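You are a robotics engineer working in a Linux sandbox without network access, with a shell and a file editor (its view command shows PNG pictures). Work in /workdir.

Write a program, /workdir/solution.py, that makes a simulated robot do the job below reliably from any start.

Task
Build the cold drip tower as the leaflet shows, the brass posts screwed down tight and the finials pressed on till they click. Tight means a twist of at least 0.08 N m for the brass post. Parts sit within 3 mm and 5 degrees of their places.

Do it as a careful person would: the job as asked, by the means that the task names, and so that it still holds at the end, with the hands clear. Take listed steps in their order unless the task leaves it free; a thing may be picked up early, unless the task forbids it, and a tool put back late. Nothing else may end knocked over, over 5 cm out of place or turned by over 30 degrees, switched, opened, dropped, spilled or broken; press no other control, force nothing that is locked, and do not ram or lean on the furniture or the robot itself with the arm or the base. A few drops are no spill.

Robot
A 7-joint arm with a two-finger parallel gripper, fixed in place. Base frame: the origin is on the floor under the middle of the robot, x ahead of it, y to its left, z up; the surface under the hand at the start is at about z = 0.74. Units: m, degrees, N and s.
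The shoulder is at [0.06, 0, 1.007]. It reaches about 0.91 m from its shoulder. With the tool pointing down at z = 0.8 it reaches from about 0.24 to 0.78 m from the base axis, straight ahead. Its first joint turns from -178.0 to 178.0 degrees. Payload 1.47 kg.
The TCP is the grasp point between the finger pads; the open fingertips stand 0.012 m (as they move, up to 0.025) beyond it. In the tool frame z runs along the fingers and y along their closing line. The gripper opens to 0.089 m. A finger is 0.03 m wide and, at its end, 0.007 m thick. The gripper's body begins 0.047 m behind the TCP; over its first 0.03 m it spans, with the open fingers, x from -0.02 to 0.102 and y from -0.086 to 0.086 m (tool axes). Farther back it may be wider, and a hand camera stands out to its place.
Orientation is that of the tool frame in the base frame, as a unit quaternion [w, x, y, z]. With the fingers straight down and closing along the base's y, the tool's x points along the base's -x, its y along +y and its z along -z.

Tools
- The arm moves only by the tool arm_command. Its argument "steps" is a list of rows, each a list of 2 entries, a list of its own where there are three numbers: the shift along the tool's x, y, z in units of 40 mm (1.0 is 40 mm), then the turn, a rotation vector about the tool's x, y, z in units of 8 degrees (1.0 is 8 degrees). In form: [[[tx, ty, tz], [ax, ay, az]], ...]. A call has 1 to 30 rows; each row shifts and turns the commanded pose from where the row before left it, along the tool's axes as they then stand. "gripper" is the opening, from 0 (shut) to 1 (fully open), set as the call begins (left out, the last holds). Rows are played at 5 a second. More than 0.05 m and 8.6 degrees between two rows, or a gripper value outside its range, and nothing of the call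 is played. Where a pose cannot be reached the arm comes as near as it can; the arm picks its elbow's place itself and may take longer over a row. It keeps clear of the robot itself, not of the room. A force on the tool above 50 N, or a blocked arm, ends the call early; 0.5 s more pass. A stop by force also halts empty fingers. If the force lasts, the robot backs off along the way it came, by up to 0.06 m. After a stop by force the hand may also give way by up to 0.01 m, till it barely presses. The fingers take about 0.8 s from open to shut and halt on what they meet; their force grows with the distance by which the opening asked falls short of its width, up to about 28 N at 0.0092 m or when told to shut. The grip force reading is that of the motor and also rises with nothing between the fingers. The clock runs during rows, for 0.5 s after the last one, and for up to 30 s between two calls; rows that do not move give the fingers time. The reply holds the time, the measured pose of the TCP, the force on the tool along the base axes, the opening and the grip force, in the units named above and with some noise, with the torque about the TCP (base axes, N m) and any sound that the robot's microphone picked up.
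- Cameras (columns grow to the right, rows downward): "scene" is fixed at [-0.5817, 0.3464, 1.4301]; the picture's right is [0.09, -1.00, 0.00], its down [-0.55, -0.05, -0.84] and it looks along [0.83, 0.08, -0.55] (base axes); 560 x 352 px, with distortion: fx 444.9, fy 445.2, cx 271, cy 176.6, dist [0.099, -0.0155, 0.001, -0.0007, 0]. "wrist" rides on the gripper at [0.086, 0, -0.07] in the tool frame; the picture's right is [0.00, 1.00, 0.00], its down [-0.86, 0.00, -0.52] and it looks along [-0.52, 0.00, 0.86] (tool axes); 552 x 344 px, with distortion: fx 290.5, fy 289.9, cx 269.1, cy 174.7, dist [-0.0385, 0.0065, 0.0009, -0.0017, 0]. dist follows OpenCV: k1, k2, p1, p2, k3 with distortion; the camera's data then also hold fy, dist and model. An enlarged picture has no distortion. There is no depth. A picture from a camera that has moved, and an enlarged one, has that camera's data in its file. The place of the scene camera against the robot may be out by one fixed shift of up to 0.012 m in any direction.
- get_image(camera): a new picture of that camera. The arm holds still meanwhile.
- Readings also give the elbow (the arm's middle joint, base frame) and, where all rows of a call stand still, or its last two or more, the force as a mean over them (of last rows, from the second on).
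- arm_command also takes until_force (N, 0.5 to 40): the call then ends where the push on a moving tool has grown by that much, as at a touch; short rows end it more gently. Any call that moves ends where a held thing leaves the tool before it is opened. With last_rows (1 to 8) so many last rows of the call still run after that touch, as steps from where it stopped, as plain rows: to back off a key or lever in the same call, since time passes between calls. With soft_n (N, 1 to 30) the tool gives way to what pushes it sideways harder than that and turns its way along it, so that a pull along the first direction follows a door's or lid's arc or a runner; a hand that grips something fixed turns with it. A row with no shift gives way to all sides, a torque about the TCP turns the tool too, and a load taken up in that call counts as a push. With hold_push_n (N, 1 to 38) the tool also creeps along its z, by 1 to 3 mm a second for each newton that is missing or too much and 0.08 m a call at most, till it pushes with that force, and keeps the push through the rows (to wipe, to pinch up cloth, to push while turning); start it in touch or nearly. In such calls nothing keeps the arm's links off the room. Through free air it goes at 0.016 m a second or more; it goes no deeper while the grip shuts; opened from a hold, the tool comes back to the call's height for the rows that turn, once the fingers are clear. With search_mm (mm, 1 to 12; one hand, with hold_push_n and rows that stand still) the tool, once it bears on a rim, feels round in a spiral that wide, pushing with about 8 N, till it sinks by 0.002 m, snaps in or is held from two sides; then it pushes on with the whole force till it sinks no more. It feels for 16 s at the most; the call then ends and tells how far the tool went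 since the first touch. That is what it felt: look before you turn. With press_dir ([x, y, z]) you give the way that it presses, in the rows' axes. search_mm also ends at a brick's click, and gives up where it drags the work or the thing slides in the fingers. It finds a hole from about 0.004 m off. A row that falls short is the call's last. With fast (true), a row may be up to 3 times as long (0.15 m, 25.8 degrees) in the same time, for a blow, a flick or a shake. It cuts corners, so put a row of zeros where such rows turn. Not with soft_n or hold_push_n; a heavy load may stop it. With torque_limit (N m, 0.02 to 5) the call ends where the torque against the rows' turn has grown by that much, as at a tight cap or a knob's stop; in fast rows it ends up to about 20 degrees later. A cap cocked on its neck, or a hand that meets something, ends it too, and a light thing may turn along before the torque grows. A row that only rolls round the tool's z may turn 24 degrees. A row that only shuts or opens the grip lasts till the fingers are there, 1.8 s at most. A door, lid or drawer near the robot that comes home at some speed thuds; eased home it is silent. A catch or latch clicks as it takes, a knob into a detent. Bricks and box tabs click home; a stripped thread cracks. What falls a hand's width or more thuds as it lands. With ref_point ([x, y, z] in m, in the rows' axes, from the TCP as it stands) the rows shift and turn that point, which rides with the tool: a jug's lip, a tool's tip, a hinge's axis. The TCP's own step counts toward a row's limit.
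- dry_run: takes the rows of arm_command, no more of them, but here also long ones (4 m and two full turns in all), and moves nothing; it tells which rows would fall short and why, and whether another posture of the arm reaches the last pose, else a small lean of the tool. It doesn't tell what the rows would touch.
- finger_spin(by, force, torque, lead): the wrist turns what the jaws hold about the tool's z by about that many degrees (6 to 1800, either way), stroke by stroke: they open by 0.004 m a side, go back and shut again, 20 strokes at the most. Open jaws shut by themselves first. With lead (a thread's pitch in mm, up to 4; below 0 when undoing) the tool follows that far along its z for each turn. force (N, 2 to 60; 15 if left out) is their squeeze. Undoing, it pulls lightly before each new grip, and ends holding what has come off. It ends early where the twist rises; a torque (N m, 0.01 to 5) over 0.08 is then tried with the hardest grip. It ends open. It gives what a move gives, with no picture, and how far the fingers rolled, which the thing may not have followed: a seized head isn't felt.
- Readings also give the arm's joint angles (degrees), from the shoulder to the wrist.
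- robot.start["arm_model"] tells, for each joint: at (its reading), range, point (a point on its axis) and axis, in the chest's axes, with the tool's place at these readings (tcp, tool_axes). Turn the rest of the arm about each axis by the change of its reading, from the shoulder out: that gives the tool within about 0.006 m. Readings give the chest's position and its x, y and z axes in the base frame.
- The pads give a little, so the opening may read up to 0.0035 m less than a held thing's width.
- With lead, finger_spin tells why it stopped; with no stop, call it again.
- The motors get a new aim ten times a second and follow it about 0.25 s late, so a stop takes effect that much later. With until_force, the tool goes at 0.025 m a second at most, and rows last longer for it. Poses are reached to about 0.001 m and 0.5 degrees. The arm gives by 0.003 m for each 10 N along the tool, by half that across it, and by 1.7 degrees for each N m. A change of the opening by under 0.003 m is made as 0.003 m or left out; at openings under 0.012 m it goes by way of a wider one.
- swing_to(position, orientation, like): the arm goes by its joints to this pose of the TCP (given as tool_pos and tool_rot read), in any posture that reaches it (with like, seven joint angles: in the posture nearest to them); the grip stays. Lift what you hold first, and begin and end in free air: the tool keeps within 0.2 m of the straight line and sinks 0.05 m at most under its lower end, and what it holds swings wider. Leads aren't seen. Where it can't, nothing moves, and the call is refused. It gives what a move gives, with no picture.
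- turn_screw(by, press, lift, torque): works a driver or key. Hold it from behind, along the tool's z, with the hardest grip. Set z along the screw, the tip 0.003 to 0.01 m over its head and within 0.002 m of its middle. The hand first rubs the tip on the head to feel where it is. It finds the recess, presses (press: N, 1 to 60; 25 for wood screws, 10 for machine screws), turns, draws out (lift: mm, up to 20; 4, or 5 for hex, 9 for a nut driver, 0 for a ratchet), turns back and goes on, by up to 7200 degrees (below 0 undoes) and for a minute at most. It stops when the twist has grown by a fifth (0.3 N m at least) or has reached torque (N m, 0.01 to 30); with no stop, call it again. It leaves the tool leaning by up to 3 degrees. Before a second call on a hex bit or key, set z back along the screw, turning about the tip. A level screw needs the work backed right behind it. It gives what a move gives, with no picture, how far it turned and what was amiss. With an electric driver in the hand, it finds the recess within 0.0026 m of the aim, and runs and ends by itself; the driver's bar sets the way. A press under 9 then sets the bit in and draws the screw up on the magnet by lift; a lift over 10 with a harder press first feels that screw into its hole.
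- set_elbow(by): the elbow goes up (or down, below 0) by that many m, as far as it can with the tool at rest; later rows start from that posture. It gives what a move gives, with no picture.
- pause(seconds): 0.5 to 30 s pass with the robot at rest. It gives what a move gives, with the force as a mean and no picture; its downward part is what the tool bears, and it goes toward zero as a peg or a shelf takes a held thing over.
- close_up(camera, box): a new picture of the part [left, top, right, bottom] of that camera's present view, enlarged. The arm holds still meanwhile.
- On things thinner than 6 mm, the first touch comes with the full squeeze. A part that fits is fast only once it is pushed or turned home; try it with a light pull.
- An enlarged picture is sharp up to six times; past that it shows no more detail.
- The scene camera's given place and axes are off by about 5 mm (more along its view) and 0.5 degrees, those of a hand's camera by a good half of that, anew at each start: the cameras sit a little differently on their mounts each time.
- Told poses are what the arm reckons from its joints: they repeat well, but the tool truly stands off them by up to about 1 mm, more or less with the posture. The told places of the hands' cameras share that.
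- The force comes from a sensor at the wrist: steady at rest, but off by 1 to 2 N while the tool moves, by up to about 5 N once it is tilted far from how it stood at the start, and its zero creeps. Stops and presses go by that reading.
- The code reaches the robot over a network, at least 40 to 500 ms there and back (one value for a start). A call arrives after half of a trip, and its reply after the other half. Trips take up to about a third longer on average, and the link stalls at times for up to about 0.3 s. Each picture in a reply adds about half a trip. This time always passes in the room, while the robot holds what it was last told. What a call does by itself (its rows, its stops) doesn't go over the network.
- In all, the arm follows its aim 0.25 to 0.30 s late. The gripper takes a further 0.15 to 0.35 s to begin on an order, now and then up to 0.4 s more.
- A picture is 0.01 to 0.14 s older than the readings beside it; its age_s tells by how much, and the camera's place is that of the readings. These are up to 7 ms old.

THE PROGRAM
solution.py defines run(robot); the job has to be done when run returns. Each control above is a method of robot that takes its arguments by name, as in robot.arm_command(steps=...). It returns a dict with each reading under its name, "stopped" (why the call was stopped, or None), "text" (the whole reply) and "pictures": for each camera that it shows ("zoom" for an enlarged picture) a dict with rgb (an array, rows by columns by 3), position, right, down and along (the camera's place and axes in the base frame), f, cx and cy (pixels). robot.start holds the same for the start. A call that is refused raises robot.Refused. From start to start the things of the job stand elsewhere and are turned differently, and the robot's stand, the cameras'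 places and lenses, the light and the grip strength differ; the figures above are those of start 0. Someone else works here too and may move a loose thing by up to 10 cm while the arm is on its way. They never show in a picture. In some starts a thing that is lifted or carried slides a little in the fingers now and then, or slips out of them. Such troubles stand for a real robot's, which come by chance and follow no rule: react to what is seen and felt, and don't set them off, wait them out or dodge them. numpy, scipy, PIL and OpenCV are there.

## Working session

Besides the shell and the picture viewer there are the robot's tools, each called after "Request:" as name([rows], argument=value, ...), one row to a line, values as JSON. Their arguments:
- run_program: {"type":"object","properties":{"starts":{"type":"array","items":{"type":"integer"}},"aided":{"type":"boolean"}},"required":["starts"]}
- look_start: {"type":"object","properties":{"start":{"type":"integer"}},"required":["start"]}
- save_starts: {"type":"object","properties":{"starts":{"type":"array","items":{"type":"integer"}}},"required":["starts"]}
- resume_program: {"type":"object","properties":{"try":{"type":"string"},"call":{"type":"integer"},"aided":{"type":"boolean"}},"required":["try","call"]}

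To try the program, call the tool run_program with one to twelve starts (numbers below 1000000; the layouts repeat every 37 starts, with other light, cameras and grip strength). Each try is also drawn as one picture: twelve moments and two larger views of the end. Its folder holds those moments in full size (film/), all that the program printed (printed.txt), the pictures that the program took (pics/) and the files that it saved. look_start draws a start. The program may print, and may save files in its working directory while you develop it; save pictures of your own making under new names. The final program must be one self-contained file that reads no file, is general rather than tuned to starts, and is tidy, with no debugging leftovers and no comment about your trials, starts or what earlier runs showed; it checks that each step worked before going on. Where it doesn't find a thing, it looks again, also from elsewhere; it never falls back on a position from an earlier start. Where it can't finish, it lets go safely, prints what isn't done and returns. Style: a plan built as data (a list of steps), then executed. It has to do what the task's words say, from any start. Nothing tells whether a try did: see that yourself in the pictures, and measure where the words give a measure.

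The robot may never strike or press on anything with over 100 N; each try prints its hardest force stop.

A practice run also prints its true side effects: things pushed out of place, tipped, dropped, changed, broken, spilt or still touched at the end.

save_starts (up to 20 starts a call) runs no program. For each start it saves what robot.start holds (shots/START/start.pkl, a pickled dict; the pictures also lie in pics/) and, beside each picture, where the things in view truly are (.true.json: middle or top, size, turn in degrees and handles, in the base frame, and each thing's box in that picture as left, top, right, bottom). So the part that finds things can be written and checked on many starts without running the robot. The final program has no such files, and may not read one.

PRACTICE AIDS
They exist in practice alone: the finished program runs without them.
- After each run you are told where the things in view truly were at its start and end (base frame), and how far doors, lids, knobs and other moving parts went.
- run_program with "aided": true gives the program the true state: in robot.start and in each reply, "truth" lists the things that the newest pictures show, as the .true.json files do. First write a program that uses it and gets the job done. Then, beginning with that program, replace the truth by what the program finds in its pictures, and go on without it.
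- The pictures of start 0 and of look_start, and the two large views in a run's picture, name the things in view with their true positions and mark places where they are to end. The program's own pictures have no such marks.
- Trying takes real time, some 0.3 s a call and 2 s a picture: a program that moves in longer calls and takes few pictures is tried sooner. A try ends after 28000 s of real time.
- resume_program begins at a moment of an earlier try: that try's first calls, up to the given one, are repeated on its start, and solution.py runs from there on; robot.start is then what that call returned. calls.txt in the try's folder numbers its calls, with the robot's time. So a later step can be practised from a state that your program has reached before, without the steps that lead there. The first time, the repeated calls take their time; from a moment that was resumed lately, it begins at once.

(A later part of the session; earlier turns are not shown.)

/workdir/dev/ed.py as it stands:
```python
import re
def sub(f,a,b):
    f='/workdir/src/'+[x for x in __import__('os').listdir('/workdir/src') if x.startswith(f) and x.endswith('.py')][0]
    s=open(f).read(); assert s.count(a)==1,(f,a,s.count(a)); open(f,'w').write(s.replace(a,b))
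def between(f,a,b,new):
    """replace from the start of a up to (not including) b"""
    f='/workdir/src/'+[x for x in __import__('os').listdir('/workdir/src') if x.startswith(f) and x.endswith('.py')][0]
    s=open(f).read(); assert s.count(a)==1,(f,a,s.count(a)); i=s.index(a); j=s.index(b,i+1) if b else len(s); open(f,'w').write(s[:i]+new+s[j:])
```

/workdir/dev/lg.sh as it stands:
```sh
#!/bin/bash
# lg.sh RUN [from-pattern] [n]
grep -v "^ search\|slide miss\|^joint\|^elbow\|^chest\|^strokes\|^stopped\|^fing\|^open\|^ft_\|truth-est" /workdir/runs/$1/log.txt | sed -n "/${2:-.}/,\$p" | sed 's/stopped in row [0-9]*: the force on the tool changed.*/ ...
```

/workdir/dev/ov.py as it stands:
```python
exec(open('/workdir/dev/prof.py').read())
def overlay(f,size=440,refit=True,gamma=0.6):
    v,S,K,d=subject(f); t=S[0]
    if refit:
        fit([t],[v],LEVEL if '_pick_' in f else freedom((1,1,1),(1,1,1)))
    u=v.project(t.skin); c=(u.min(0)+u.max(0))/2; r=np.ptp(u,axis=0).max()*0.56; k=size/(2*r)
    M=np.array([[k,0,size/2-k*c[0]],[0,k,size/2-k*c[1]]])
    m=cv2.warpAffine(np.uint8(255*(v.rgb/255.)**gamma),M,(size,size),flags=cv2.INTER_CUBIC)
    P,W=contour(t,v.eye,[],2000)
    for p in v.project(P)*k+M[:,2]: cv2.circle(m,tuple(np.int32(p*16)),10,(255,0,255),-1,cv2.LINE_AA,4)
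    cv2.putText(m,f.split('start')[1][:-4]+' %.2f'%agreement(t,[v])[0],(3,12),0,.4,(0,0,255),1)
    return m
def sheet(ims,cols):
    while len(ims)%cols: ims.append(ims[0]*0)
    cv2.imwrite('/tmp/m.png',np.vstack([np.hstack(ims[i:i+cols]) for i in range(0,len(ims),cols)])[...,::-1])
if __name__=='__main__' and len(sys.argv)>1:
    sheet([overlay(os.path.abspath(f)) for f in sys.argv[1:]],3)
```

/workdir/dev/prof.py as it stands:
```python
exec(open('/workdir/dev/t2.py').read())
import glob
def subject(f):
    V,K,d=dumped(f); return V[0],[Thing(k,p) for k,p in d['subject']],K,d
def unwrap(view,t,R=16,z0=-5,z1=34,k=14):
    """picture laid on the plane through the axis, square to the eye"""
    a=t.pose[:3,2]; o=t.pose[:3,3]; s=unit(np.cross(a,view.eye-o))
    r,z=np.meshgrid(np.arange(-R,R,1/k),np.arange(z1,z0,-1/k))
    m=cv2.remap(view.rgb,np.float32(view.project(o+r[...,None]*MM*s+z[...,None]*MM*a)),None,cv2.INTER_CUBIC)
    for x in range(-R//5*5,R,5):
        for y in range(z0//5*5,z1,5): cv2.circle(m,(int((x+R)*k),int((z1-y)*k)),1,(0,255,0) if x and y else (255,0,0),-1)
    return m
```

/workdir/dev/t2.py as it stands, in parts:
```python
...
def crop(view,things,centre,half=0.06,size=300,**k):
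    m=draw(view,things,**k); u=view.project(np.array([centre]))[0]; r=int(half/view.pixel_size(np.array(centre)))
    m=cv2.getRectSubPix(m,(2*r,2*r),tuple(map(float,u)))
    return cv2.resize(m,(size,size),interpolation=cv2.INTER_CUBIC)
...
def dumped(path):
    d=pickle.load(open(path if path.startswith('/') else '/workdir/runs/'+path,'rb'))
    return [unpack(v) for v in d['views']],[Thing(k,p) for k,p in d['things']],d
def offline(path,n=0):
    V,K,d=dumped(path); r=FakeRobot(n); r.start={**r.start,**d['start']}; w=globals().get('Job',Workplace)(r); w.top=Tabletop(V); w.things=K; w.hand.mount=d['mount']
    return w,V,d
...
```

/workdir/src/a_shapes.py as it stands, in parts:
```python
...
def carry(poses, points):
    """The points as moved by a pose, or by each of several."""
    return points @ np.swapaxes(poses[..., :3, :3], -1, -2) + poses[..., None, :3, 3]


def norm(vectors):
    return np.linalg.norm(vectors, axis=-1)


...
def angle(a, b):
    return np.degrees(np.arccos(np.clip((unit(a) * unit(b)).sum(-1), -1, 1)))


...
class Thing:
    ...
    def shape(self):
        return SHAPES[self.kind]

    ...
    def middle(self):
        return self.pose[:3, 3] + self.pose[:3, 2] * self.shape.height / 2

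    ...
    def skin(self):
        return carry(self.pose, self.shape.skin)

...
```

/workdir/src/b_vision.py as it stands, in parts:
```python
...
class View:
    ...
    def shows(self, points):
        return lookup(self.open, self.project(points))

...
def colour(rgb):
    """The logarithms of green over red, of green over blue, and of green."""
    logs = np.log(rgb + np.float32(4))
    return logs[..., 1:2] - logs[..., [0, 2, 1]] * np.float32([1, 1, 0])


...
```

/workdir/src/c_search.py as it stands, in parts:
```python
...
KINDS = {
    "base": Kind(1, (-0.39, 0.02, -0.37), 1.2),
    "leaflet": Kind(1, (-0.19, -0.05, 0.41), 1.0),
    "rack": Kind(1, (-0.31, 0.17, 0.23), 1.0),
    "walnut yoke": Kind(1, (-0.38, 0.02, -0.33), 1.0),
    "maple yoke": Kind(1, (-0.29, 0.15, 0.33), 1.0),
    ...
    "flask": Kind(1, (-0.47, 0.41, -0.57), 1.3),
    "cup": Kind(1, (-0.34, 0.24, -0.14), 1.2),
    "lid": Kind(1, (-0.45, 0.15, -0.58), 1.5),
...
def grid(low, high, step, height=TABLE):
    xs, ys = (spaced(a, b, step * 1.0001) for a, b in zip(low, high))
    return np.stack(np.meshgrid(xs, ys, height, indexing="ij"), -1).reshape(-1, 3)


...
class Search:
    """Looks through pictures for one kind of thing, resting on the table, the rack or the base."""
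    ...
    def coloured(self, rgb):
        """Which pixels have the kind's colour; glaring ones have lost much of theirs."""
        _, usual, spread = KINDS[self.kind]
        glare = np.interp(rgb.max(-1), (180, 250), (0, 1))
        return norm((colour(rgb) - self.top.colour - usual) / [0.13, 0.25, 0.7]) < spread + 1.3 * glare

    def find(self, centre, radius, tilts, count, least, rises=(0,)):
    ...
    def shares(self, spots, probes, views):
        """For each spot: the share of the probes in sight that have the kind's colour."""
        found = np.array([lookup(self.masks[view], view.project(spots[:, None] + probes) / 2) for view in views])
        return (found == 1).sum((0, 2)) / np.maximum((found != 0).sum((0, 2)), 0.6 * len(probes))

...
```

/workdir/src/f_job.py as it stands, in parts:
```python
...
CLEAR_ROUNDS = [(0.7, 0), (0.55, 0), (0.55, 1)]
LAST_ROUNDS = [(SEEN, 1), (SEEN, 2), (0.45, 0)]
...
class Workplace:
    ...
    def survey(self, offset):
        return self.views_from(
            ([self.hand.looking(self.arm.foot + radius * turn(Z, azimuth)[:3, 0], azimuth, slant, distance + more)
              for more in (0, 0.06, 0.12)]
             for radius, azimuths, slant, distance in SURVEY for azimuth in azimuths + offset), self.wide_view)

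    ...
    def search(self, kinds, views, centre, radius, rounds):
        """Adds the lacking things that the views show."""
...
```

Request:
run_program(starts=[1,2,4,8,9,10], aided=true)

```text
start 1: the program ran to its end; ended at 1389 s after 660 calls; force stops 0; side effects: none; picture: runs/016_start1/film.png
truly, at the start (base frame, m): black post middle [0.459, 0.404, 0.816], turned -90.0 degrees; black post middle [0.459, 0.334, 0.816], turned -90.0 degrees; black post middle [0.459, 0.264, 0.816], turned -90.0 degrees; walnut yoke middle [0.463, -0.207, 0.746], turned -78.0 degrees; maple yoke middle [0.464, -0.453, 0.746], turned 20.0 degrees; amber flask middle [0.322, -0.129, 0.776], turned -154.0 degrees; brew cylinder middle [0.247, -0.033, 0.774], turned 126.0 degrees; steel sieve middle [0.29, -0.291, 0.761], turned 99.0 degrees; china spreader middle [0.311, -0.394, 0.748], turned 160.0 degrees; drip valve middle [0.222, 0.084, 0.756], turned -62.0 degrees; water cylinder middle [0.24, 0.268, 0.774], turned -173.0 degrees; walnut lid middle [0.249, 0.459, 0.754], turned 175.0 degrees; brass post middle [0.394, 0.404, 0.807], turned -90.0 degrees; brass finial middle [0.582, 0.341, 0.75], turned -174.0 degrees; brass post middle [0.394, 0.334, 0.807], turned -90.0 degrees; brass finial middle [0.24, 0.359, 0.75], turned 126.0 degrees
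truly, at the end (base frame, m): black post middle [0.38, 0.064, 0.928], turned -127.0 degrees; black post middle [0.379, -0.043, 0.928], turned -143.0 degrees; black post middle [0.472, 0.011, 0.928], turned -126.0 degrees; walnut yoke middle [0.427, 0.011, 0.858], turned -90.0 degrees; maple yoke middle [0.403, -0.002, 0.975], turned 150.0 degrees; amber flask middle [0.411, 0.011, 0.8], turned -127.0 degrees; brew cylinder middle [0.412, 0.011, 0.884], turned 157.0 degrees; steel sieve middle [0.412, 0.011, 0.906], turned 153.0 degrees; china spreader middle [0.411, 0.011, 0.928], turned -117.0 degrees; drip valve middle [0.411, 0.012, 0.976], turned -104.0 degrees; water cylinder middle [0.411, 0.012, 1.024], turned 131.0 degrees; walnut lid middle [0.411, 0.012, 1.066], turned 102.0 degrees; brass post middle [0.472, 0.011, 0.82], turned -133.0 degrees; brass finial middle [0.472, 0.011, 0.996], turned -85.0 degrees; brass post middle [0.379, -0.043, 0.82], turned -115.0 degrees; brass finial middle [0.38, 0.064, 0.996], turned 105.0 degrees
Trying to put the flask: the flask slipped out of the fingers.
Trying to put the brew cylinder: the brew cylinder needs another hold.
Trying to put the finial at corner 1: the finial needs another hold.
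Trying to put the lid: the lid slipped out of the fingers.
The tower is built.

start 2: the program ran to its end; ended at 1324 s after 589 calls; force stops 0; side effects: none; picture: runs/016_start2/film.png
truly, at the start (base frame, m): black post middle [0.626, 0.236, 0.816], turned -101.0 degrees; black post middle [0.613, 0.167, 0.816], turned -101.0 degrees; black post middle [0.599, 0.099, 0.816], turned -101.0 degrees; walnut yoke middle [0.472, -0.322, 0.746], turned -91.0 degrees; maple yoke middle [0.642, -0.516, 0.746], turned -172.0 degrees; amber flask middle [0.625, -0.107, 0.776], turned 83.0 degrees; brew cylinder middle [0.607, -0.19, 0.774], turned -103.0 degrees; steel sieve middle [0.357, -0.302, 0.761], turned 102.0 degrees; china spreader middle [0.336, -0.433, 0.748], turned 72.0 degrees; drip valve middle [0.308, -0.155, 0.764], turned 55.0 degrees; water cylinder middle [0.369, 0.307, 0.774], turned -130.0 degrees; walnut lid middle [0.651, 0.375, 0.754], turned 78.0 degrees; brass post middle [0.562, 0.248, 0.807], turned -101.0 degrees; brass finial middle [0.584, 0.039, 0.75], turned 123.0 degrees; brass post middle [0.549, 0.18, 0.807], turned -101.0 degrees; brass finial middle [0.411, 0.122, 0.75], turned 120.0 degrees
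truly, at the end (base frame, m): black post middle [0.522, -0.089, 0.928], turned -129.0 degrees; black post middle [0.429, -0.143, 0.928], turned -135.0 degrees; black post middle [0.429, -0.036, 0.928], turned -118.0 degrees; walnut yoke middle [0.477, -0.089, 0.858], turned -90.0 degrees; maple yoke middle [0.452, -0.076, 0.975], turned 30.0 degrees; amber flask middle [0.46, -0.09, 0.8], turned 97.0 degrees; brew cylinder middle [0.461, -0.09, 0.884], turned -98.0 degrees; steel sieve middle [0.46, -0.09, 0.906], turned 140.0 degrees; china spreader middle [0.459, -0.09, 0.928], turned 122.0 degrees; drip valve middle [0.461, -0.09, 0.976], turned 81.0 degrees; water cylinder middle [0.46, -0.09, 1.024], turned 176.0 degrees; walnut lid middle [0.46, -0.09, 1.066], turned 38.0 degrees; brass post middle [0.522, -0.09, 0.82], turned -125.0 degrees; brass finial middle [0.429, -0.143, 0.996], turned -116.0 degrees; brass post middle [0.429, -0.036, 0.82], turned -128.0 degrees; brass finial middle [0.522, -0.089, 0.996], turned 55.0 degrees
Trying to put the spreader: the fingers met something on their way.
The tower is built.

start 4: the program ran to its end; ended at 1335 s after 547 calls; force stops 0; side effects: none; picture: runs/016_start4/film.png
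truly, at the start (base frame, m): black post middle [0.57, 0.23, 0.816], turned -90.0 degrees; black post middle [0.57, 0.16, 0.816], turned -90.0 degrees; black post middle [0.57, 0.09, 0.816], turned -90.0 degrees; walnut yoke middle [0.552, -0.333, 0.746], turned -71.0 degrees; maple yoke middle [0.607, -0.508, 0.746], turned 91.0 degrees; amber flask middle [0.354, -0.362, 0.776], turned -127.0 degrees; brew cylinder middle [0.467, -0.611, 0.774], turned -170.0 degrees; steel sieve middle [0.341, -0.567, 0.761], turned 128.0 degrees; china spreader middle [0.4, -0.276, 0.748], turned 98.0 degrees; drip valve middle [0.465, 0.34, 0.764], turned -127.0 degrees; water cylinder middle [0.358, 0.149, 0.774], turned -92.0 degrees; walnut lid middle [0.371, 0.357, 0.754], turned 59.0 degrees; brass post middle [0.505, 0.23, 0.807], turned -90.0 degrees; brass finial middle [0.526, 0.007, 0.75], turned 62.0 degrees; brass post middle [0.505, 0.16, 0.807], turned -90.0 degrees; brass finial middle [0.638, 0.064, 0.75], turned 90.0 degrees
truly, at the end (base frame, m): black post middle [0.523, -0.141, 0.928], turned -130.0 degrees; black post middle [0.43, -0.194, 0.928], turned -142.0 degrees; black post middle [0.43, -0.086, 0.928], turned -108.0 degrees; walnut yoke middle [0.477, -0.14, 0.858], turned -90.0 degrees; maple yoke middle [0.453, -0.154, 0.975], turned 150.0 degrees; amber flask middle [0.46, -0.14, 0.8], turned -77.0 degrees; brew cylinder middle [0.463, -0.141, 0.884], turned -1.0 degrees; steel sieve middle [0.462, -0.141, 0.906], turned 176.0 degrees; china spreader middle [0.461, -0.14, 0.928], turned 127.0 degrees; drip valve middle [0.461, -0.14, 0.976], turned 173.0 degrees; water cylinder middle [0.461, -0.14, 1.024], turned -143.0 degrees; walnut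 lid middle [0.462, -0.141, 1.066], turned -11.0 degrees; brass post middle [0.43, -0.194, 0.82], turned -147.0 degrees; brass finial middle [0.43, -0.194, 0.996], turned -135.0 degrees; brass post middle [0.43, -0.086, 0.82], turned -115.0 degrees; brass finial middle [0.43, -0.086, 0.996], turned 105.0 degrees
The tower is built.

start 8: the program ran to its end; ended at 1503 s after 614 calls; force stops 0; side effects: none; picture: runs/016_start8/film.png
truly, at the start (base frame, m): black post middle [0.477, 0.457, 0.816], turned -89.0 degrees; black post middle [0.478, 0.387, 0.816], turned -89.0 degrees; black post middle [0.48, 0.317, 0.816], turned -89.0 degrees; walnut yoke middle [0.486, -0.182, 0.746], turned -79.0 degrees; maple yoke middle [0.614, -0.4, 0.746], turned -117.0 degrees; amber flask middle [0.261, -0.079, 0.776], turned -105.0 degrees; brew cylinder middle [0.435, -0.317, 0.774], turned -8.0 degrees; steel sieve middle [0.259, -0.33, 0.761], turned 63.0 degrees; china spreader middle [0.306, -0.175, 0.748], turned 113.0 degrees; drip valve middle [0.454, 0.206, 0.764], turned -171.0 degrees; water cylinder middle [0.254, 0.019, 0.774], turned -164.0 degrees; walnut lid middle [0.37, 0.211, 0.754], turned 130.0 degrees; brass post middle [0.412, 0.456, 0.807], turned -89.0 degrees; brass finial middle [0.508, 0.241, 0.75], turned 112.0 degrees; brass post middle [0.413, 0.386, 0.807], turned -89.0 degrees; brass finial middle [0.591, 0.452, 0.75], turned 59.0 degrees
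truly, at the end (base frame, m): black post middle [0.472, 0.06, 0.928], turned -131.0 degrees; black post middle [0.379, 0.007, 0.928], turned -127.0 degrees; black post middle [0.38, 0.114, 0.928], turned -106.0 degrees; walnut yoke middle [0.427, 0.06, 0.858], turned -90.0 degrees; maple yoke middle [0.426, 0.061, 0.975], turned -90.0 degrees; amber flask middle [0.41, 0.06, 0.8], turned -86.0 degrees; brew cylinder middle [0.412, 0.06, 0.884], turned 62.0 degrees; steel sieve middle [0.411, 0.061, 0.906], turned 136.0 degrees; china spreader middle [0.411, 0.061, 0.928], turned 165.0 degrees; drip valve middle [0.41, 0.061, 0.976], turned -171.0 degrees; water cylinder middle [0.41, 0.061, 1.024], turned -44.0 degrees; walnut lid middle [0.411, 0.061, 1.066], turned 79.0 degrees; brass post middle [0.379, 0.114, 0.82], turned -99.0 degrees; brass finial middle [0.379, 0.007, 0.996], turned -91.0 degrees; brass post middle [0.472, 0.06, 0.82], turned -124.0 degrees; brass finial middle [0.38, 0.114, 0.996], turned 144.0 degrees
Trying to put the brew cylinder: the brew cylinder slipped out of the fingers.
Trying to put the finial at corner 2: the finial didn't go home.
The tower is built.

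start 9: the program ran to its end; ended at 1130 s after 467 calls; force stops 0; side effects: none; picture: runs/016_start9/film.png
truly, at the start (base frame, m): black post middle [0.143, 0.75, 0.816], turned -39.0 degrees; black post middle [0.198, 0.706, 0.816], turned -39.0 degrees; black post middle [0.252, 0.662, 0.816], turned -39.0 degrees; walnut yoke middle [0.564, 0.232, 0.746], turned -114.0 degrees; maple yoke middle [0.694, 0.111, 0.746], turned 41.0 degrees; amber flask middle [0.271, 0.229, 0.776], turned -90.0 degrees; brew cylinder middle [0.477, 0.05, 0.774], turned -63.0 degrees; steel sieve middle [0.556, -0.018, 0.761], turned 10.0 degrees; china spreader middle [0.367, 0.153, 0.748], turned 91.0 degrees; drip valve middle [0.21, 0.455, 0.764], turned 19.0 degrees; water cylinder middle [0.393, 0.517, 0.774], turned 130.0 degrees; walnut lid middle [-0.075, 0.593, 0.754], turned 131.0 degrees; brass post middle [0.102, 0.699, 0.807], turned -39.0 degrees; brass finial middle [0.276, 0.496, 0.75], turned -129.0 degrees; brass post middle [0.157, 0.655, 0.807], turned -39.0 degrees; brass finial middle [0.021, 0.674, 0.75], turned 144.0 degrees
truly, at the end (base frame, m): black post middle [0.398, 0.412, 0.928], turned 140.0 degrees; black post middle [0.127, 0.687, 0.761], turned -76.0 degrees; black post middle [0.294, 0.384, 0.928], turned -114.0 degrees; walnut yoke middle [0.365, 0.38, 0.858], turned -45.0 degrees; maple yoke middle [0.694, 0.111, 0.746], turned 41.0 degrees; amber flask middle [0.355, 0.369, 0.8], turned -93.0 degrees; brew cylinder middle [0.354, 0.37, 0.884], turned -17.0 degrees; steel sieve middle [0.354, 0.368, 0.906], turned 65.0 degrees; china spreader middle [0.354, 0.368, 0.928], turned 116.0 degrees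; drip valve middle [0.21, 0.455, 0.764], turned 19.0 degrees; walnut lid middle [-0.075, 0.593, 0.754], turned 131.0 degrees; brass post middle [0.37, 0.308, 0.82], turned 175.0 degrees; brass finial middle [0.276, 0.496, 0.75], turned -129.0 degrees; brass post middle [0.398, 0.412, 0.82], turned -61.0 degrees; brass finial middle [0.021, 0.674, 0.75], turned 144.0 degrees; brass post middle [0.294, 0.384, 0.82], turned -48.0 degrees
Trying to put the black post at corner 1: the black post slipped out of the fingers.
Trying to put the black post at corner 1: the black post isn't seen where it was.
Trying to put the black post at corner 3: there is no room to take the black post to its place.
Trying to put the black post at corner 3: there is no room to take the black post to its place.
Trying to put the black post at corner 3: there is no room to take the black post to its place.
Trying to put the black post at corner 3: there is no room to take the black post to its place.
Trying to put the black post at corner 3: there is no room to take the black post to its place.
Trying to put the black post at corner 3: there is no room to take the black post to its place.
Trying to put the black post at corner 3: there is no room to take the black post to its place.
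Trying to put the black post at corner 3: there is no room to take the black post to its place.
Trying to put the black post at corner 3: there is no room to take the black post to its place.
Trying to put the black post at corner 3: there is no room to take the black post to its place.
Not done: put the black post at corner 3; put the maple yoke; put the finial at corner 1; press the finial at corner 1; put the finial at corner 2; press the finial at corner 2; put the finial at corner 3; press the finial at corner 3; put the valve; put the water cylinder; put the lid.

start 10: the program ran to its end; ended at 1050 s after 466 calls; force stops 0; side effects: none; picture: runs/016_start10/film.png
truly, at the start (base frame, m): black post middle [0.248, 0.608, 0.816], turned -45.0 degrees; black post middle [0.298, 0.558, 0.816], turned -45.0 degrees; black post middle [0.347, 0.508, 0.816], turned -45.0 degrees; walnut yoke middle [0.596, 0.135, 0.746], turned -35.0 degrees; maple yoke middle [0.864, 0.135, 0.746], turned -146.0 degrees; amber flask middle [0.777, -0.027, 0.776], turned -142.0 degrees; brew cylinder middle [0.661, -0.005, 0.774], turned 66.0 degrees; steel sieve middle [0.646, -0.135, 0.761], turned 81.0 degrees; china spreader middle [0.419, 0.083, 0.748], turned -81.0 degrees; drip valve middle [0.538, 0.394, 0.764], turned -111.0 degrees; water cylinder middle [0.181, 0.361, 0.774], turned -99.0 degrees; walnut lid middle [0.074, 0.458, 0.754], turned -116.0 degrees; brass post middle [0.202, 0.562, 0.807], turned -45.0 degrees; brass post middle [0.252, 0.512, 0.807], turned -45.0 degrees; brass finial middle [0.305, 0.685, 0.75], turned -119.0 degrees; brass post middle [0.301, 0.463, 0.807], turned -45.0 degrees
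truly, at the end (base frame, m): black post middle [0.477, 0.202, 0.928], turned -89.0 degrees; black post middle [0.365, 0.528, 0.761], turned -113.0 degrees; black post middle [0.4, 0.278, 0.928], turned -69.0 degrees; walnut yoke middle [0.472, 0.273, 0.858], turned -45.0 degrees; maple yoke middle [0.864, 0.135, 0.746], turned -146.0 degrees; amber flask middle [0.459, 0.262, 0.8], turned -135.0 degrees; brew cylinder middle [0.462, 0.263, 0.884], turned 101.0 degrees; steel sieve middle [0.461, 0.264, 0.906], turned 127.0 degrees; china spreader middle [0.46, 0.263, 0.928], turned -35.0 degrees; drip valve middle [0.538, 0.394, 0.764], turned -111.0 degrees; water cylinder middle [0.181, 0.361, 0.774], turned -99.0 degrees; walnut lid middle [0.074, 0.458, 0.754], turned -116.0 degrees; brass post middle [0.476, 0.202, 0.82], turned -89.0 degrees; brass finial middle [0.335, 0.64, 0.75], turned 64.0 degrees; brass post middle [0.4, 0.278, 0.82], turned -77.0 degrees; brass finial middle [0.305, 0.685, 0.75], turned -119.0 degrees
Trying to put the flask: the fingers didn't close on the flask as meant.
Trying to put the black post at corner 2: the black post slipped out of the fingers.
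Trying to put the black post at corner 3: the black post isn't seen where it was.
Trying to put the black post at corner 3: the black post isn't seen where it was.
Trying to put the black post at corner 3: there is no room to take the black post to its place.
Trying to put the black post at corner 3: there is no room to take the black post to its place.
Trying to put the black post at corner 3: there is no room to take the black post to its place.
Trying to put the black post at corner 3: there is no room to take the black post to its place.
Trying to put the black post at corner 3: there is no room to take the black post to its place.
Trying to put the black post at corner 3: there is no room to take the black post to its place.
Trying to put the black post at corner 3: there is no room to take the black post to its place.
Trying to put the black post at corner 3: there is no room to take the black post to its place.
Not done: put the black post at corner 3; put the maple yoke; put the finial at corner 1; press the finial at corner 1; put the finial at corner 2; press the finial at corner 2; put the finial at corner 3; press the finial at corner 3; put the valve; put the water cylinder; put the lid.
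```

```bash
cd /workdir && grep -h "LOST" runs/016*/log.txt | cut -c1-150; dev/lg.sh 016_start9 "LOST" 45 | grep -v "built\|confirm" | cut -c1-140 | head -24; ls runs/016_start9/*.pkl runs/016_start10/*.pkl; cat > /tmp/a.py <<'E'
import sys; sys.argv=sys.argv[:1]
exec(open('/workdir/dev/ov.py').read())
ims=[]
for n in (9,10):
  for f in sorted(glob.glob(f'/workdir/runs/016_start{n}/again*.pkl'))[-2:]:
    V,K,d=dumped(f); P=[k for k in K if k.kind=='black post' and k.middle[2]<0.85]
    print(f[-22:],[(p.middle.round(3),round(angle(p.pose[:3,2],Z))) for p in P],[(k['centre'],k['tilt']) for k in d['truth'] if k['name']=='black post' and k['centre'][2]<0.85])
    r=[k for k in K if k.kind=='rack'][0]
    ims+=[crop(v,P,r.middle,0.15,400,blockers=K) for v in V[:2]]
sheet(ims,4)
E
python3 /tmp/a.py
```

```text
   LOST flask [ 0.32 -0.13  0.8 ] foot 0.025 inset 0.126 from tower 0.164 opening 0.0
   LOST lid [0.3  0.44 0.8 ] foot 0.044 inset 0.104 from tower 0.438 opening 0.0
   LOST black post [0.35 0.54 0.86] foot 0.057 inset 0.334 from tower 0.297 opening 0.0
   LOST brew cylinder [ 0.43 -0.17  0.8 ] foot 0.025 inset 0.231 from tower 0.227 opening 0.0147
   LOST black post [0.25 0.66 0.84] foot 0.039 inset 0.348 from tower 0.312 opening 0.0079
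 LOST black post [0.25 0.66 0.84] foot 0.039 inset 0.348 from tower 0.312 opening 0.0079
TROUBLE the black post slipped out of the fingers
STEP put the black post at corner 1 t 845.7 real 858 calls 329
 tower 0.74 [-0.04 0.64 0. ] [-0. 0. 0.02]
 way 0.68 to goal tilts [15, 15] 0.018
TROUBLE the black post isn't seen where it was
STEP put the black post at corner 1 t 993.1 real 1396 calls 406
 way 1.48 to goal tilts [15, 15] 0.018
 gripped 0.0175 0.018 [-0.3, -0.2, 0.2]
 carry 5 10.94
 in hand 0.82 [ 0.31 -0.9 -2.33] [ 0. -2.1 -0. ]
 seat [0.93 0.86 0.74] [0.03 0.6 0. ]
 touch 0.5 [-0.36 0.48 0.46] [-0.2, -0.6, 0.1] F
 sighting black post 0.86 [0.01 0.13 0.8 ] 0.1
STEP put the black post at corner 2 t 1075.3 real 1467 calls 451
 way 7.87 to goal tilts [14, 75] 0.018
 gripped 0.0175 0.018 [-0.2, -0.2, 0.2]
 carry 3 8.71
runs/016_start10/again255.pkl
runs/016_start10/again395.pkl
runs/016_start10/again439.pkl
runs/016_start10/again466.pkl
runs/016_start10/survey.pkl
runs/016_start9/again350.pkl
runs/016_start9/again399.pkl
runs/016_start9/again430.pkl
runs/016_start9/survey.pkl
16_start9/again399.pkl [(array([0.199, 0.706, 0.816]), 0), (array([0.143, 0.75 , 0.816]), 0)] [([0.143, 0.749, 0.816], 0), ([0.127, 0.687, 0.761], 90)]
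16_start9/again430.pkl [(array([0.144, 0.75 , 0.816]), 0), (array([0.17 , 0.629, 0.761]), 89), (array([0.128, 0.687, 0.761]), 90)] [([0.143, 0.749, 0.816], 0), ([0.127, 0.687, 0.761], 90), ([0.17, 0.628, 0.761], 90)]
6_start10/again439.pkl [(array([0.224, 0.536, 0.76 ]), 89)] [([0.365, 0.528, 0.761], 90)]
6_start10/again466.pkl [(array([0.21 , 0.437, 0.761]), 90)] [([0.365, 0.528, 0.761], 90)]
```

View /tmp/m.png

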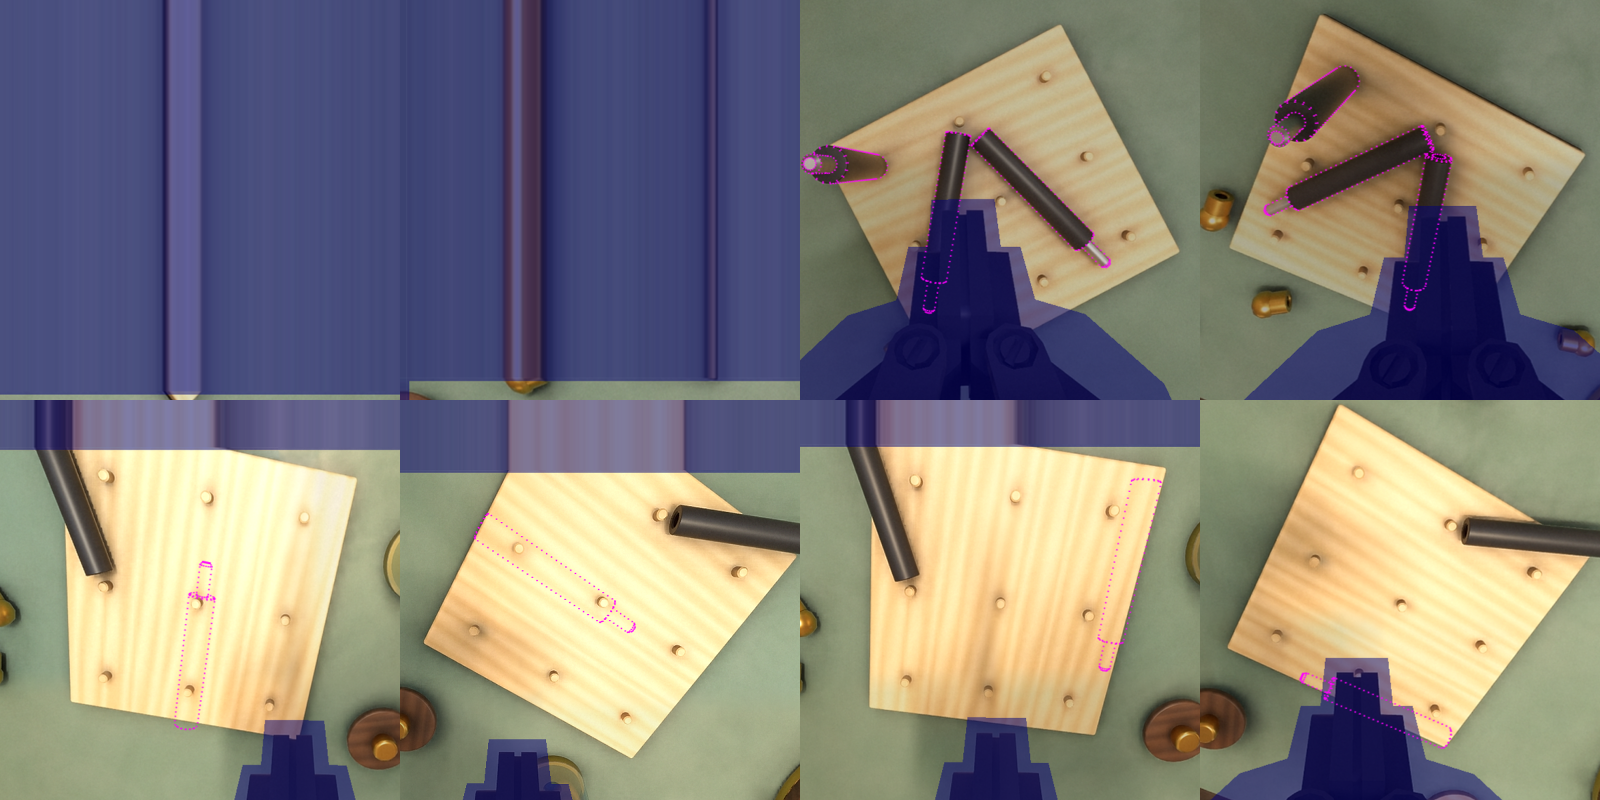

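```bash
cd /workdir && sed -n '322,336p' runs/016_start9/calls.txt | cut -c1-170; grep -n "search black\|HEARD\|LOST" runs/016_start9/log.txt runs/016_start10/log.txt | cut -c10-130; cat > /tmp/a.py <<'E'
import sys; sys.argv=sys.argv[:1]
exec(open('/workdir/dev/ov.py').read())
V,K,d=dumped('016_start9/again350.pkl')
print([(k['centre'],k['tilt']) for k in d['truth'] if k['name']=='black post'])
sheet([cv2.resize(v.rgb,(552,344),interpolation=cv2.INTER_AREA) for v in V[:3]],3)
E
python3 /tmp/a.py
```

```text
322 832.2 s arm_command
323 833.6 s arm_command
324 833.9 s close_up
325 835.5 s arm_command
326 839.9 s arm_command
327 841.3 s arm_command
328 843.3 s arm_command
329 845.7 s arm_command
330 852.1 s arm_command
331 853.5 s arm_command
332 853.8 s close_up
333 854.2 s close_up
334 854.6 s close_up
335 855.0 s close_up
336 855.4 s close_up
start9/log.txt:15: search black post 0.7 0 0 [0.87, 0.87, 0.84, 0.84, 0.4, 0.4]
start9/log.txt:142:   LOST black post [0.25 0.66 0.84] foot 0.039 inset 0.348 from tower 0.312 opening 0.0079
start9/log.txt:153: search black post 0.7 0 1 [0.37, 0.37, 0.37, 0.28, 0.23, 0.23]
start9/log.txt:154: search black post 0.55 0 1 [0.37, 0.37, 0.37, 0.28, 0.23, 0.23]
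start9/log.txt:155: search black post 0.55 1 1 [0.37, 0.37, 0.37, 0.29, 0.28, 0.26]
start9/log.txt:156: search black post 0.5 1 1 [0.37, 0.37, 0.37, 0.29, 0.28, 0.26]
start9/log.txt:157: search black post 0.5 2 1 [0.38, 0.38, 0.34, 0.34, 0.33, 0.33]
start9/log.txt:158: search black post 0.45 0 1 [0.37, 0.37, 0.37, 0.28, 0.23, 0.23]
start9/log.txt:168: search black post 0.7 0 1 [0.24, 0.23, 0.2, 0.19, 0.18, 0.17]
start9/log.txt:169: search black post 0.55 0 1 [0.24, 0.23, 0.2, 0.19, 0.18, 0.17]
start9/log.txt:170: search black post 0.55 1 1 [0.48, 0.47, 0.46, 0.46, 0.44, 0.43]
start9/log.txt:171: search black post 0.5 1 1 [0.48, 0.47, 0.46, 0.46, 0.44, 0.43]
start9/log.txt:172: search black post 0.5 2 1 [0.45, 0.45, 0.43, 0.43, 0.41, 0.41]
start9/log.txt:173: search black post 0.45 0 1 [0.24, 0.23, 0.2, 0.19, 0.18, 0.17]
start9/log.txt:187: search black post 0.7 0 2 [0.17, 0.14, 0.13]
start9/log.txt:188: search black post 0.55 0 2 [0.17, 0.14, 0.13]
start9/log.txt:189: search black post 0.55 1 0 [0.91, 0.9, 0.9, 0.9, 0.77, 0.74]
start10/log.txt:15: search black post 0.7 0 0 [0.87, 0.85, 0.83, 0.66, 0.33, 0.31]
start10/log.txt:165:   LOST black post [0.35 0.54 0.86] foot 0.057 inset 0.334 from tower 0.297 opening 0.0
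start10/log.txt:177: search black post 0.7 0 1 [0.5, 0.28, 0.23, 0.22, 0.18, 0.13]
start10/log.txt:178: search black post 0.55 0 1 [0.5, 0.28, 0.23, 0.22, 0.18, 0.13]
start10/log.txt:179: search black post 0.55 1 1 [0.61, 0.61, 0.55, 0.54, 0.54, 0.54]
start10/log.txt:180: search black post 0.5 1 0 [0.61, 0.61, 0.55, 0.54, 0.54, 0.54]
start10/log.txt:206: search black post 0.7 0 1 [0.21, 0.2, 0.17, 0.16, 0.02]
start10/log.txt:207: search black post 0.55 0 1 [0.21, 0.2, 0.17, 0.16, 0.02]
start10/log.txt:208: search black post 0.55 1 0 [0.6, 0.59, 0.59, 0.59, 0.53, 0.53]
start10/log.txt:222: search black post 0.7 0 1 [0.21, 0.19, 0.18, 0.13]
start10/log.txt:223: search black post 0.55 0 1 [0.21, 0.19, 0.18, 0.13]
start10/log.txt:224: search black post 0.55 1 0 [0.55, 0.55, 0.55, 0.55, 0.55, 0.54]
[([0.143, 0.749, 0.816], 0), ([0.198, 0.706, 0.816], 0), ([0.235, 0.685, 0.883], 24)]
```

View /tmp/m.png

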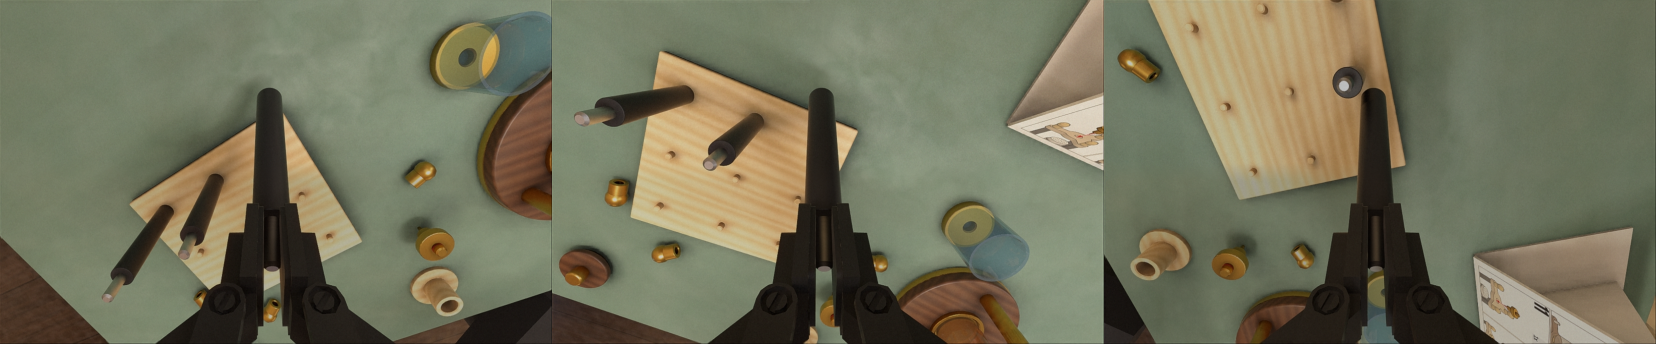

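```bash
cd /workdir && python3 - <<'E'
exec(open('/workdir/dev/ed.py').read())
sub('c','''        """Which pixels have the kind's colour; glaring ones have lost much of theirs."""
        _, usual, spread = KINDS[self.kind]
        glare = np.interp(rgb.max(-1), (180, 250), (0, 1))
        return norm((colour(rgb) - self.top.colour - usual) / [0.13, 0.25, 0.7]) < spread + 1.3 * glare
''','''        """Which pixels have the kind's colour; glaring ones have lost much of theirs, unless the kind is dark."""
        _, usual, spread = KINDS[self.kind]
        glare = np.interp(rgb.max(-1), (180, 250), (0, 1.3)) * (usual[2] > -1)
        return norm((colour(rgb) - self.top.colour - usual) / [0.13, 0.25, 0.7]) < spread + glare
''')
E
cat > /tmp/a.py <<'E'
import sys; sys.argv=sys.argv[:1]
exec(open('/workdir/dev/ov.py').read())
R={}; bg={}
for f in sorted(glob.glob('/workdir/runs/01[356]_start*/survey.pkl')):
    w,V,d=offline(f,0); K=w.things
    for kind in KINDS:
        if kind in('base','leaflet'): continue
        s=Search.__new__(Search); s.kind=kind; s.top=w.top
        s.masks={v:v.open[::2,::2]*(2*np.int8(s.coloured(v.soft))-1) for v in V if any(v.shows(t.skin[::10]).any() for t in K if t.kind in(kind,'rack'))}
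        for t in K:
            if t.kind==kind:
                vs=[v for v in s.masks if v.shows(t.skin[::10]).any()]
                R.setdefault(kind,[]).append(s.shares(np.zeros((1,3)),carry(t.pose,t.shape.filling),vs)[0])
            if t.kind=='rack' and kind!='rack':
                p=carry(t.pose,grid((-.09,-.09),(.09,.09),.01,0.012)); vs=[v for v in s.masks if v.shows(p).any()]
                bg.setdefault(kind,[]).append(s.shares(np.zeros((1,3)),p,vs)[0])
for k,r in R.items(): print('%-15s gate %.2f'%(k,0.38/KINDS[k].spread),'true',np.percentile(r,[0,10,50]).round(2),'on rack',np.percentile(bg.get(k,[0]),[50,100]).round(2))
E
python3 /tmp/a.py
```

```text
rack            gate 0.38 true [0.62 0.76 0.87] on rack [0. 0.]
walnut yoke     gate 0.38 true [0.72 0.72 0.75] on rack [0.78 0.82]
maple yoke      gate 0.38 true [0.49 0.73 0.78] on rack [0.82 0.87]
spreader        gate 0.47 true [0.93 0.94 0.98] on rack [0.34 0.81]
flask           gate 0.29 true [0.62 0.64 0.74] on rack [0.45 0.71]
cup             gate 0.32 true [0.7  0.77 0.93] on rack [0.84 0.87]
lid             gate 0.25 true [0.7  0.72 0.74] on rack [0.85 0.88]
water cylinder  gate 0.24 true [0.59 0.67 0.75] on rack [0.81 0.89]
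sieve           gate 0.29 true [0.7  0.71 0.79] on rack [0.7  0.87]
brew cylinder   gate 0.38 true [0.86 0.9  0.91] on rack [0.21 0.81]
black post      gate 0.32 true [0.74 0.77 0.86] on rack [0.06 0.07]
brass post      gate 0.22 true [0.52 0.66 0.76] on rack [0.09 0.12]
valve           gate 0.21 true [0.6  0.65 0.78] on rack [0.7  0.87]
finial          gate 0.24 true [0.68 0.78 0.88] on rack [0.4  0.76]
```

```bash
cd /workdir && sed -i 's/\* (usual\[2\] > -1)/* (usual[2] > 0)/' src/c_search.py && python3 /tmp/a.py
```

```text
rack            gate 0.38 true [0.62 0.76 0.87] on rack [0. 0.]
walnut yoke     gate 0.38 true [0.71 0.72 0.75] on rack [0.05 0.08]
maple yoke      gate 0.38 true [0.49 0.73 0.78] on rack [0.82 0.87]
spreader        gate 0.47 true [0.93 0.94 0.98] on rack [0.34 0.81]
flask           gate 0.29 true [0.62 0.64 0.74] on rack [0.05 0.06]
cup             gate 0.32 true [0.43 0.46 0.88] on rack [0.76 0.85]
lid             gate 0.25 true [0.63 0.65 0.72] on rack [0.2  0.32]
water cylinder  gate 0.24 true [0.58 0.66 0.71] on rack [0.28 0.88]
sieve           gate 0.29 true [0.7  0.71 0.78] on rack [0.03 0.77]
brew cylinder   gate 0.38 true [0.86 0.89 0.9 ] on rack [0.   0.54]
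black post      gate 0.32 true [0.74 0.77 0.86] on rack [0.06 0.07]
brass post      gate 0.22 true [0.49 0.61 0.72] on rack [0.09 0.11]
valve           gate 0.21 true [0.52 0.56 0.72] on rack [0.09 0.11]
finial          gate 0.24 true [0.65 0.72 0.84] on rack [0.07 0.09]
```

```bash
cd /workdir && sed -i 's/"cup": Kind(1, (-0.34, 0.24, -0.14), 1.2)/"cup": Kind(1, (-0.34, 0.24, -0.14), 1.5)/' src/c_search.py && cat > /tmp/a.py <<'E'
import sys; sys.argv=sys.argv[:1]
exec(open('/workdir/dev/ov.py').read())
w,V,d=offline('016_start10/again395.pkl',0); w.top.corners=d['corners']
w.things=[t for t in w.things if not(t.kind=='black post' and t.middle[2]<0.8)]
t0=time.time(); w.search(['black post'],V,d['centre'],0.25,CLEAR_ROUNDS+LAST_ROUNDS); p=w.things[-1]; print(p.kind,p.middle,angle(p.pose[:3,2],Z),time.time()-t0,[(k['centre'],k['tilt']) for k in d['truth'] if k['name']=='black post'])
sheet([crop(v,[p],p.middle,0.15,400) for v in V],3)
E
python3 /tmp/a.py
```

```text
 search black post 0.7 0 1 [0.19, 0.18]
 search black post 0.55 0 1 [0.19, 0.18]
 search black post 0.55 1 0 [0.59, 0.59, 0.58, 0.58, 0.58, 0.56]
black post [0.3378 0.5397 0.7622] 91.4533734188527 5.128418207168579 [([0.248, 0.608, 0.816], 0), ([0.365, 0.528, 0.761], 90), ([0.4, 0.278, 0.928], 0)]
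```

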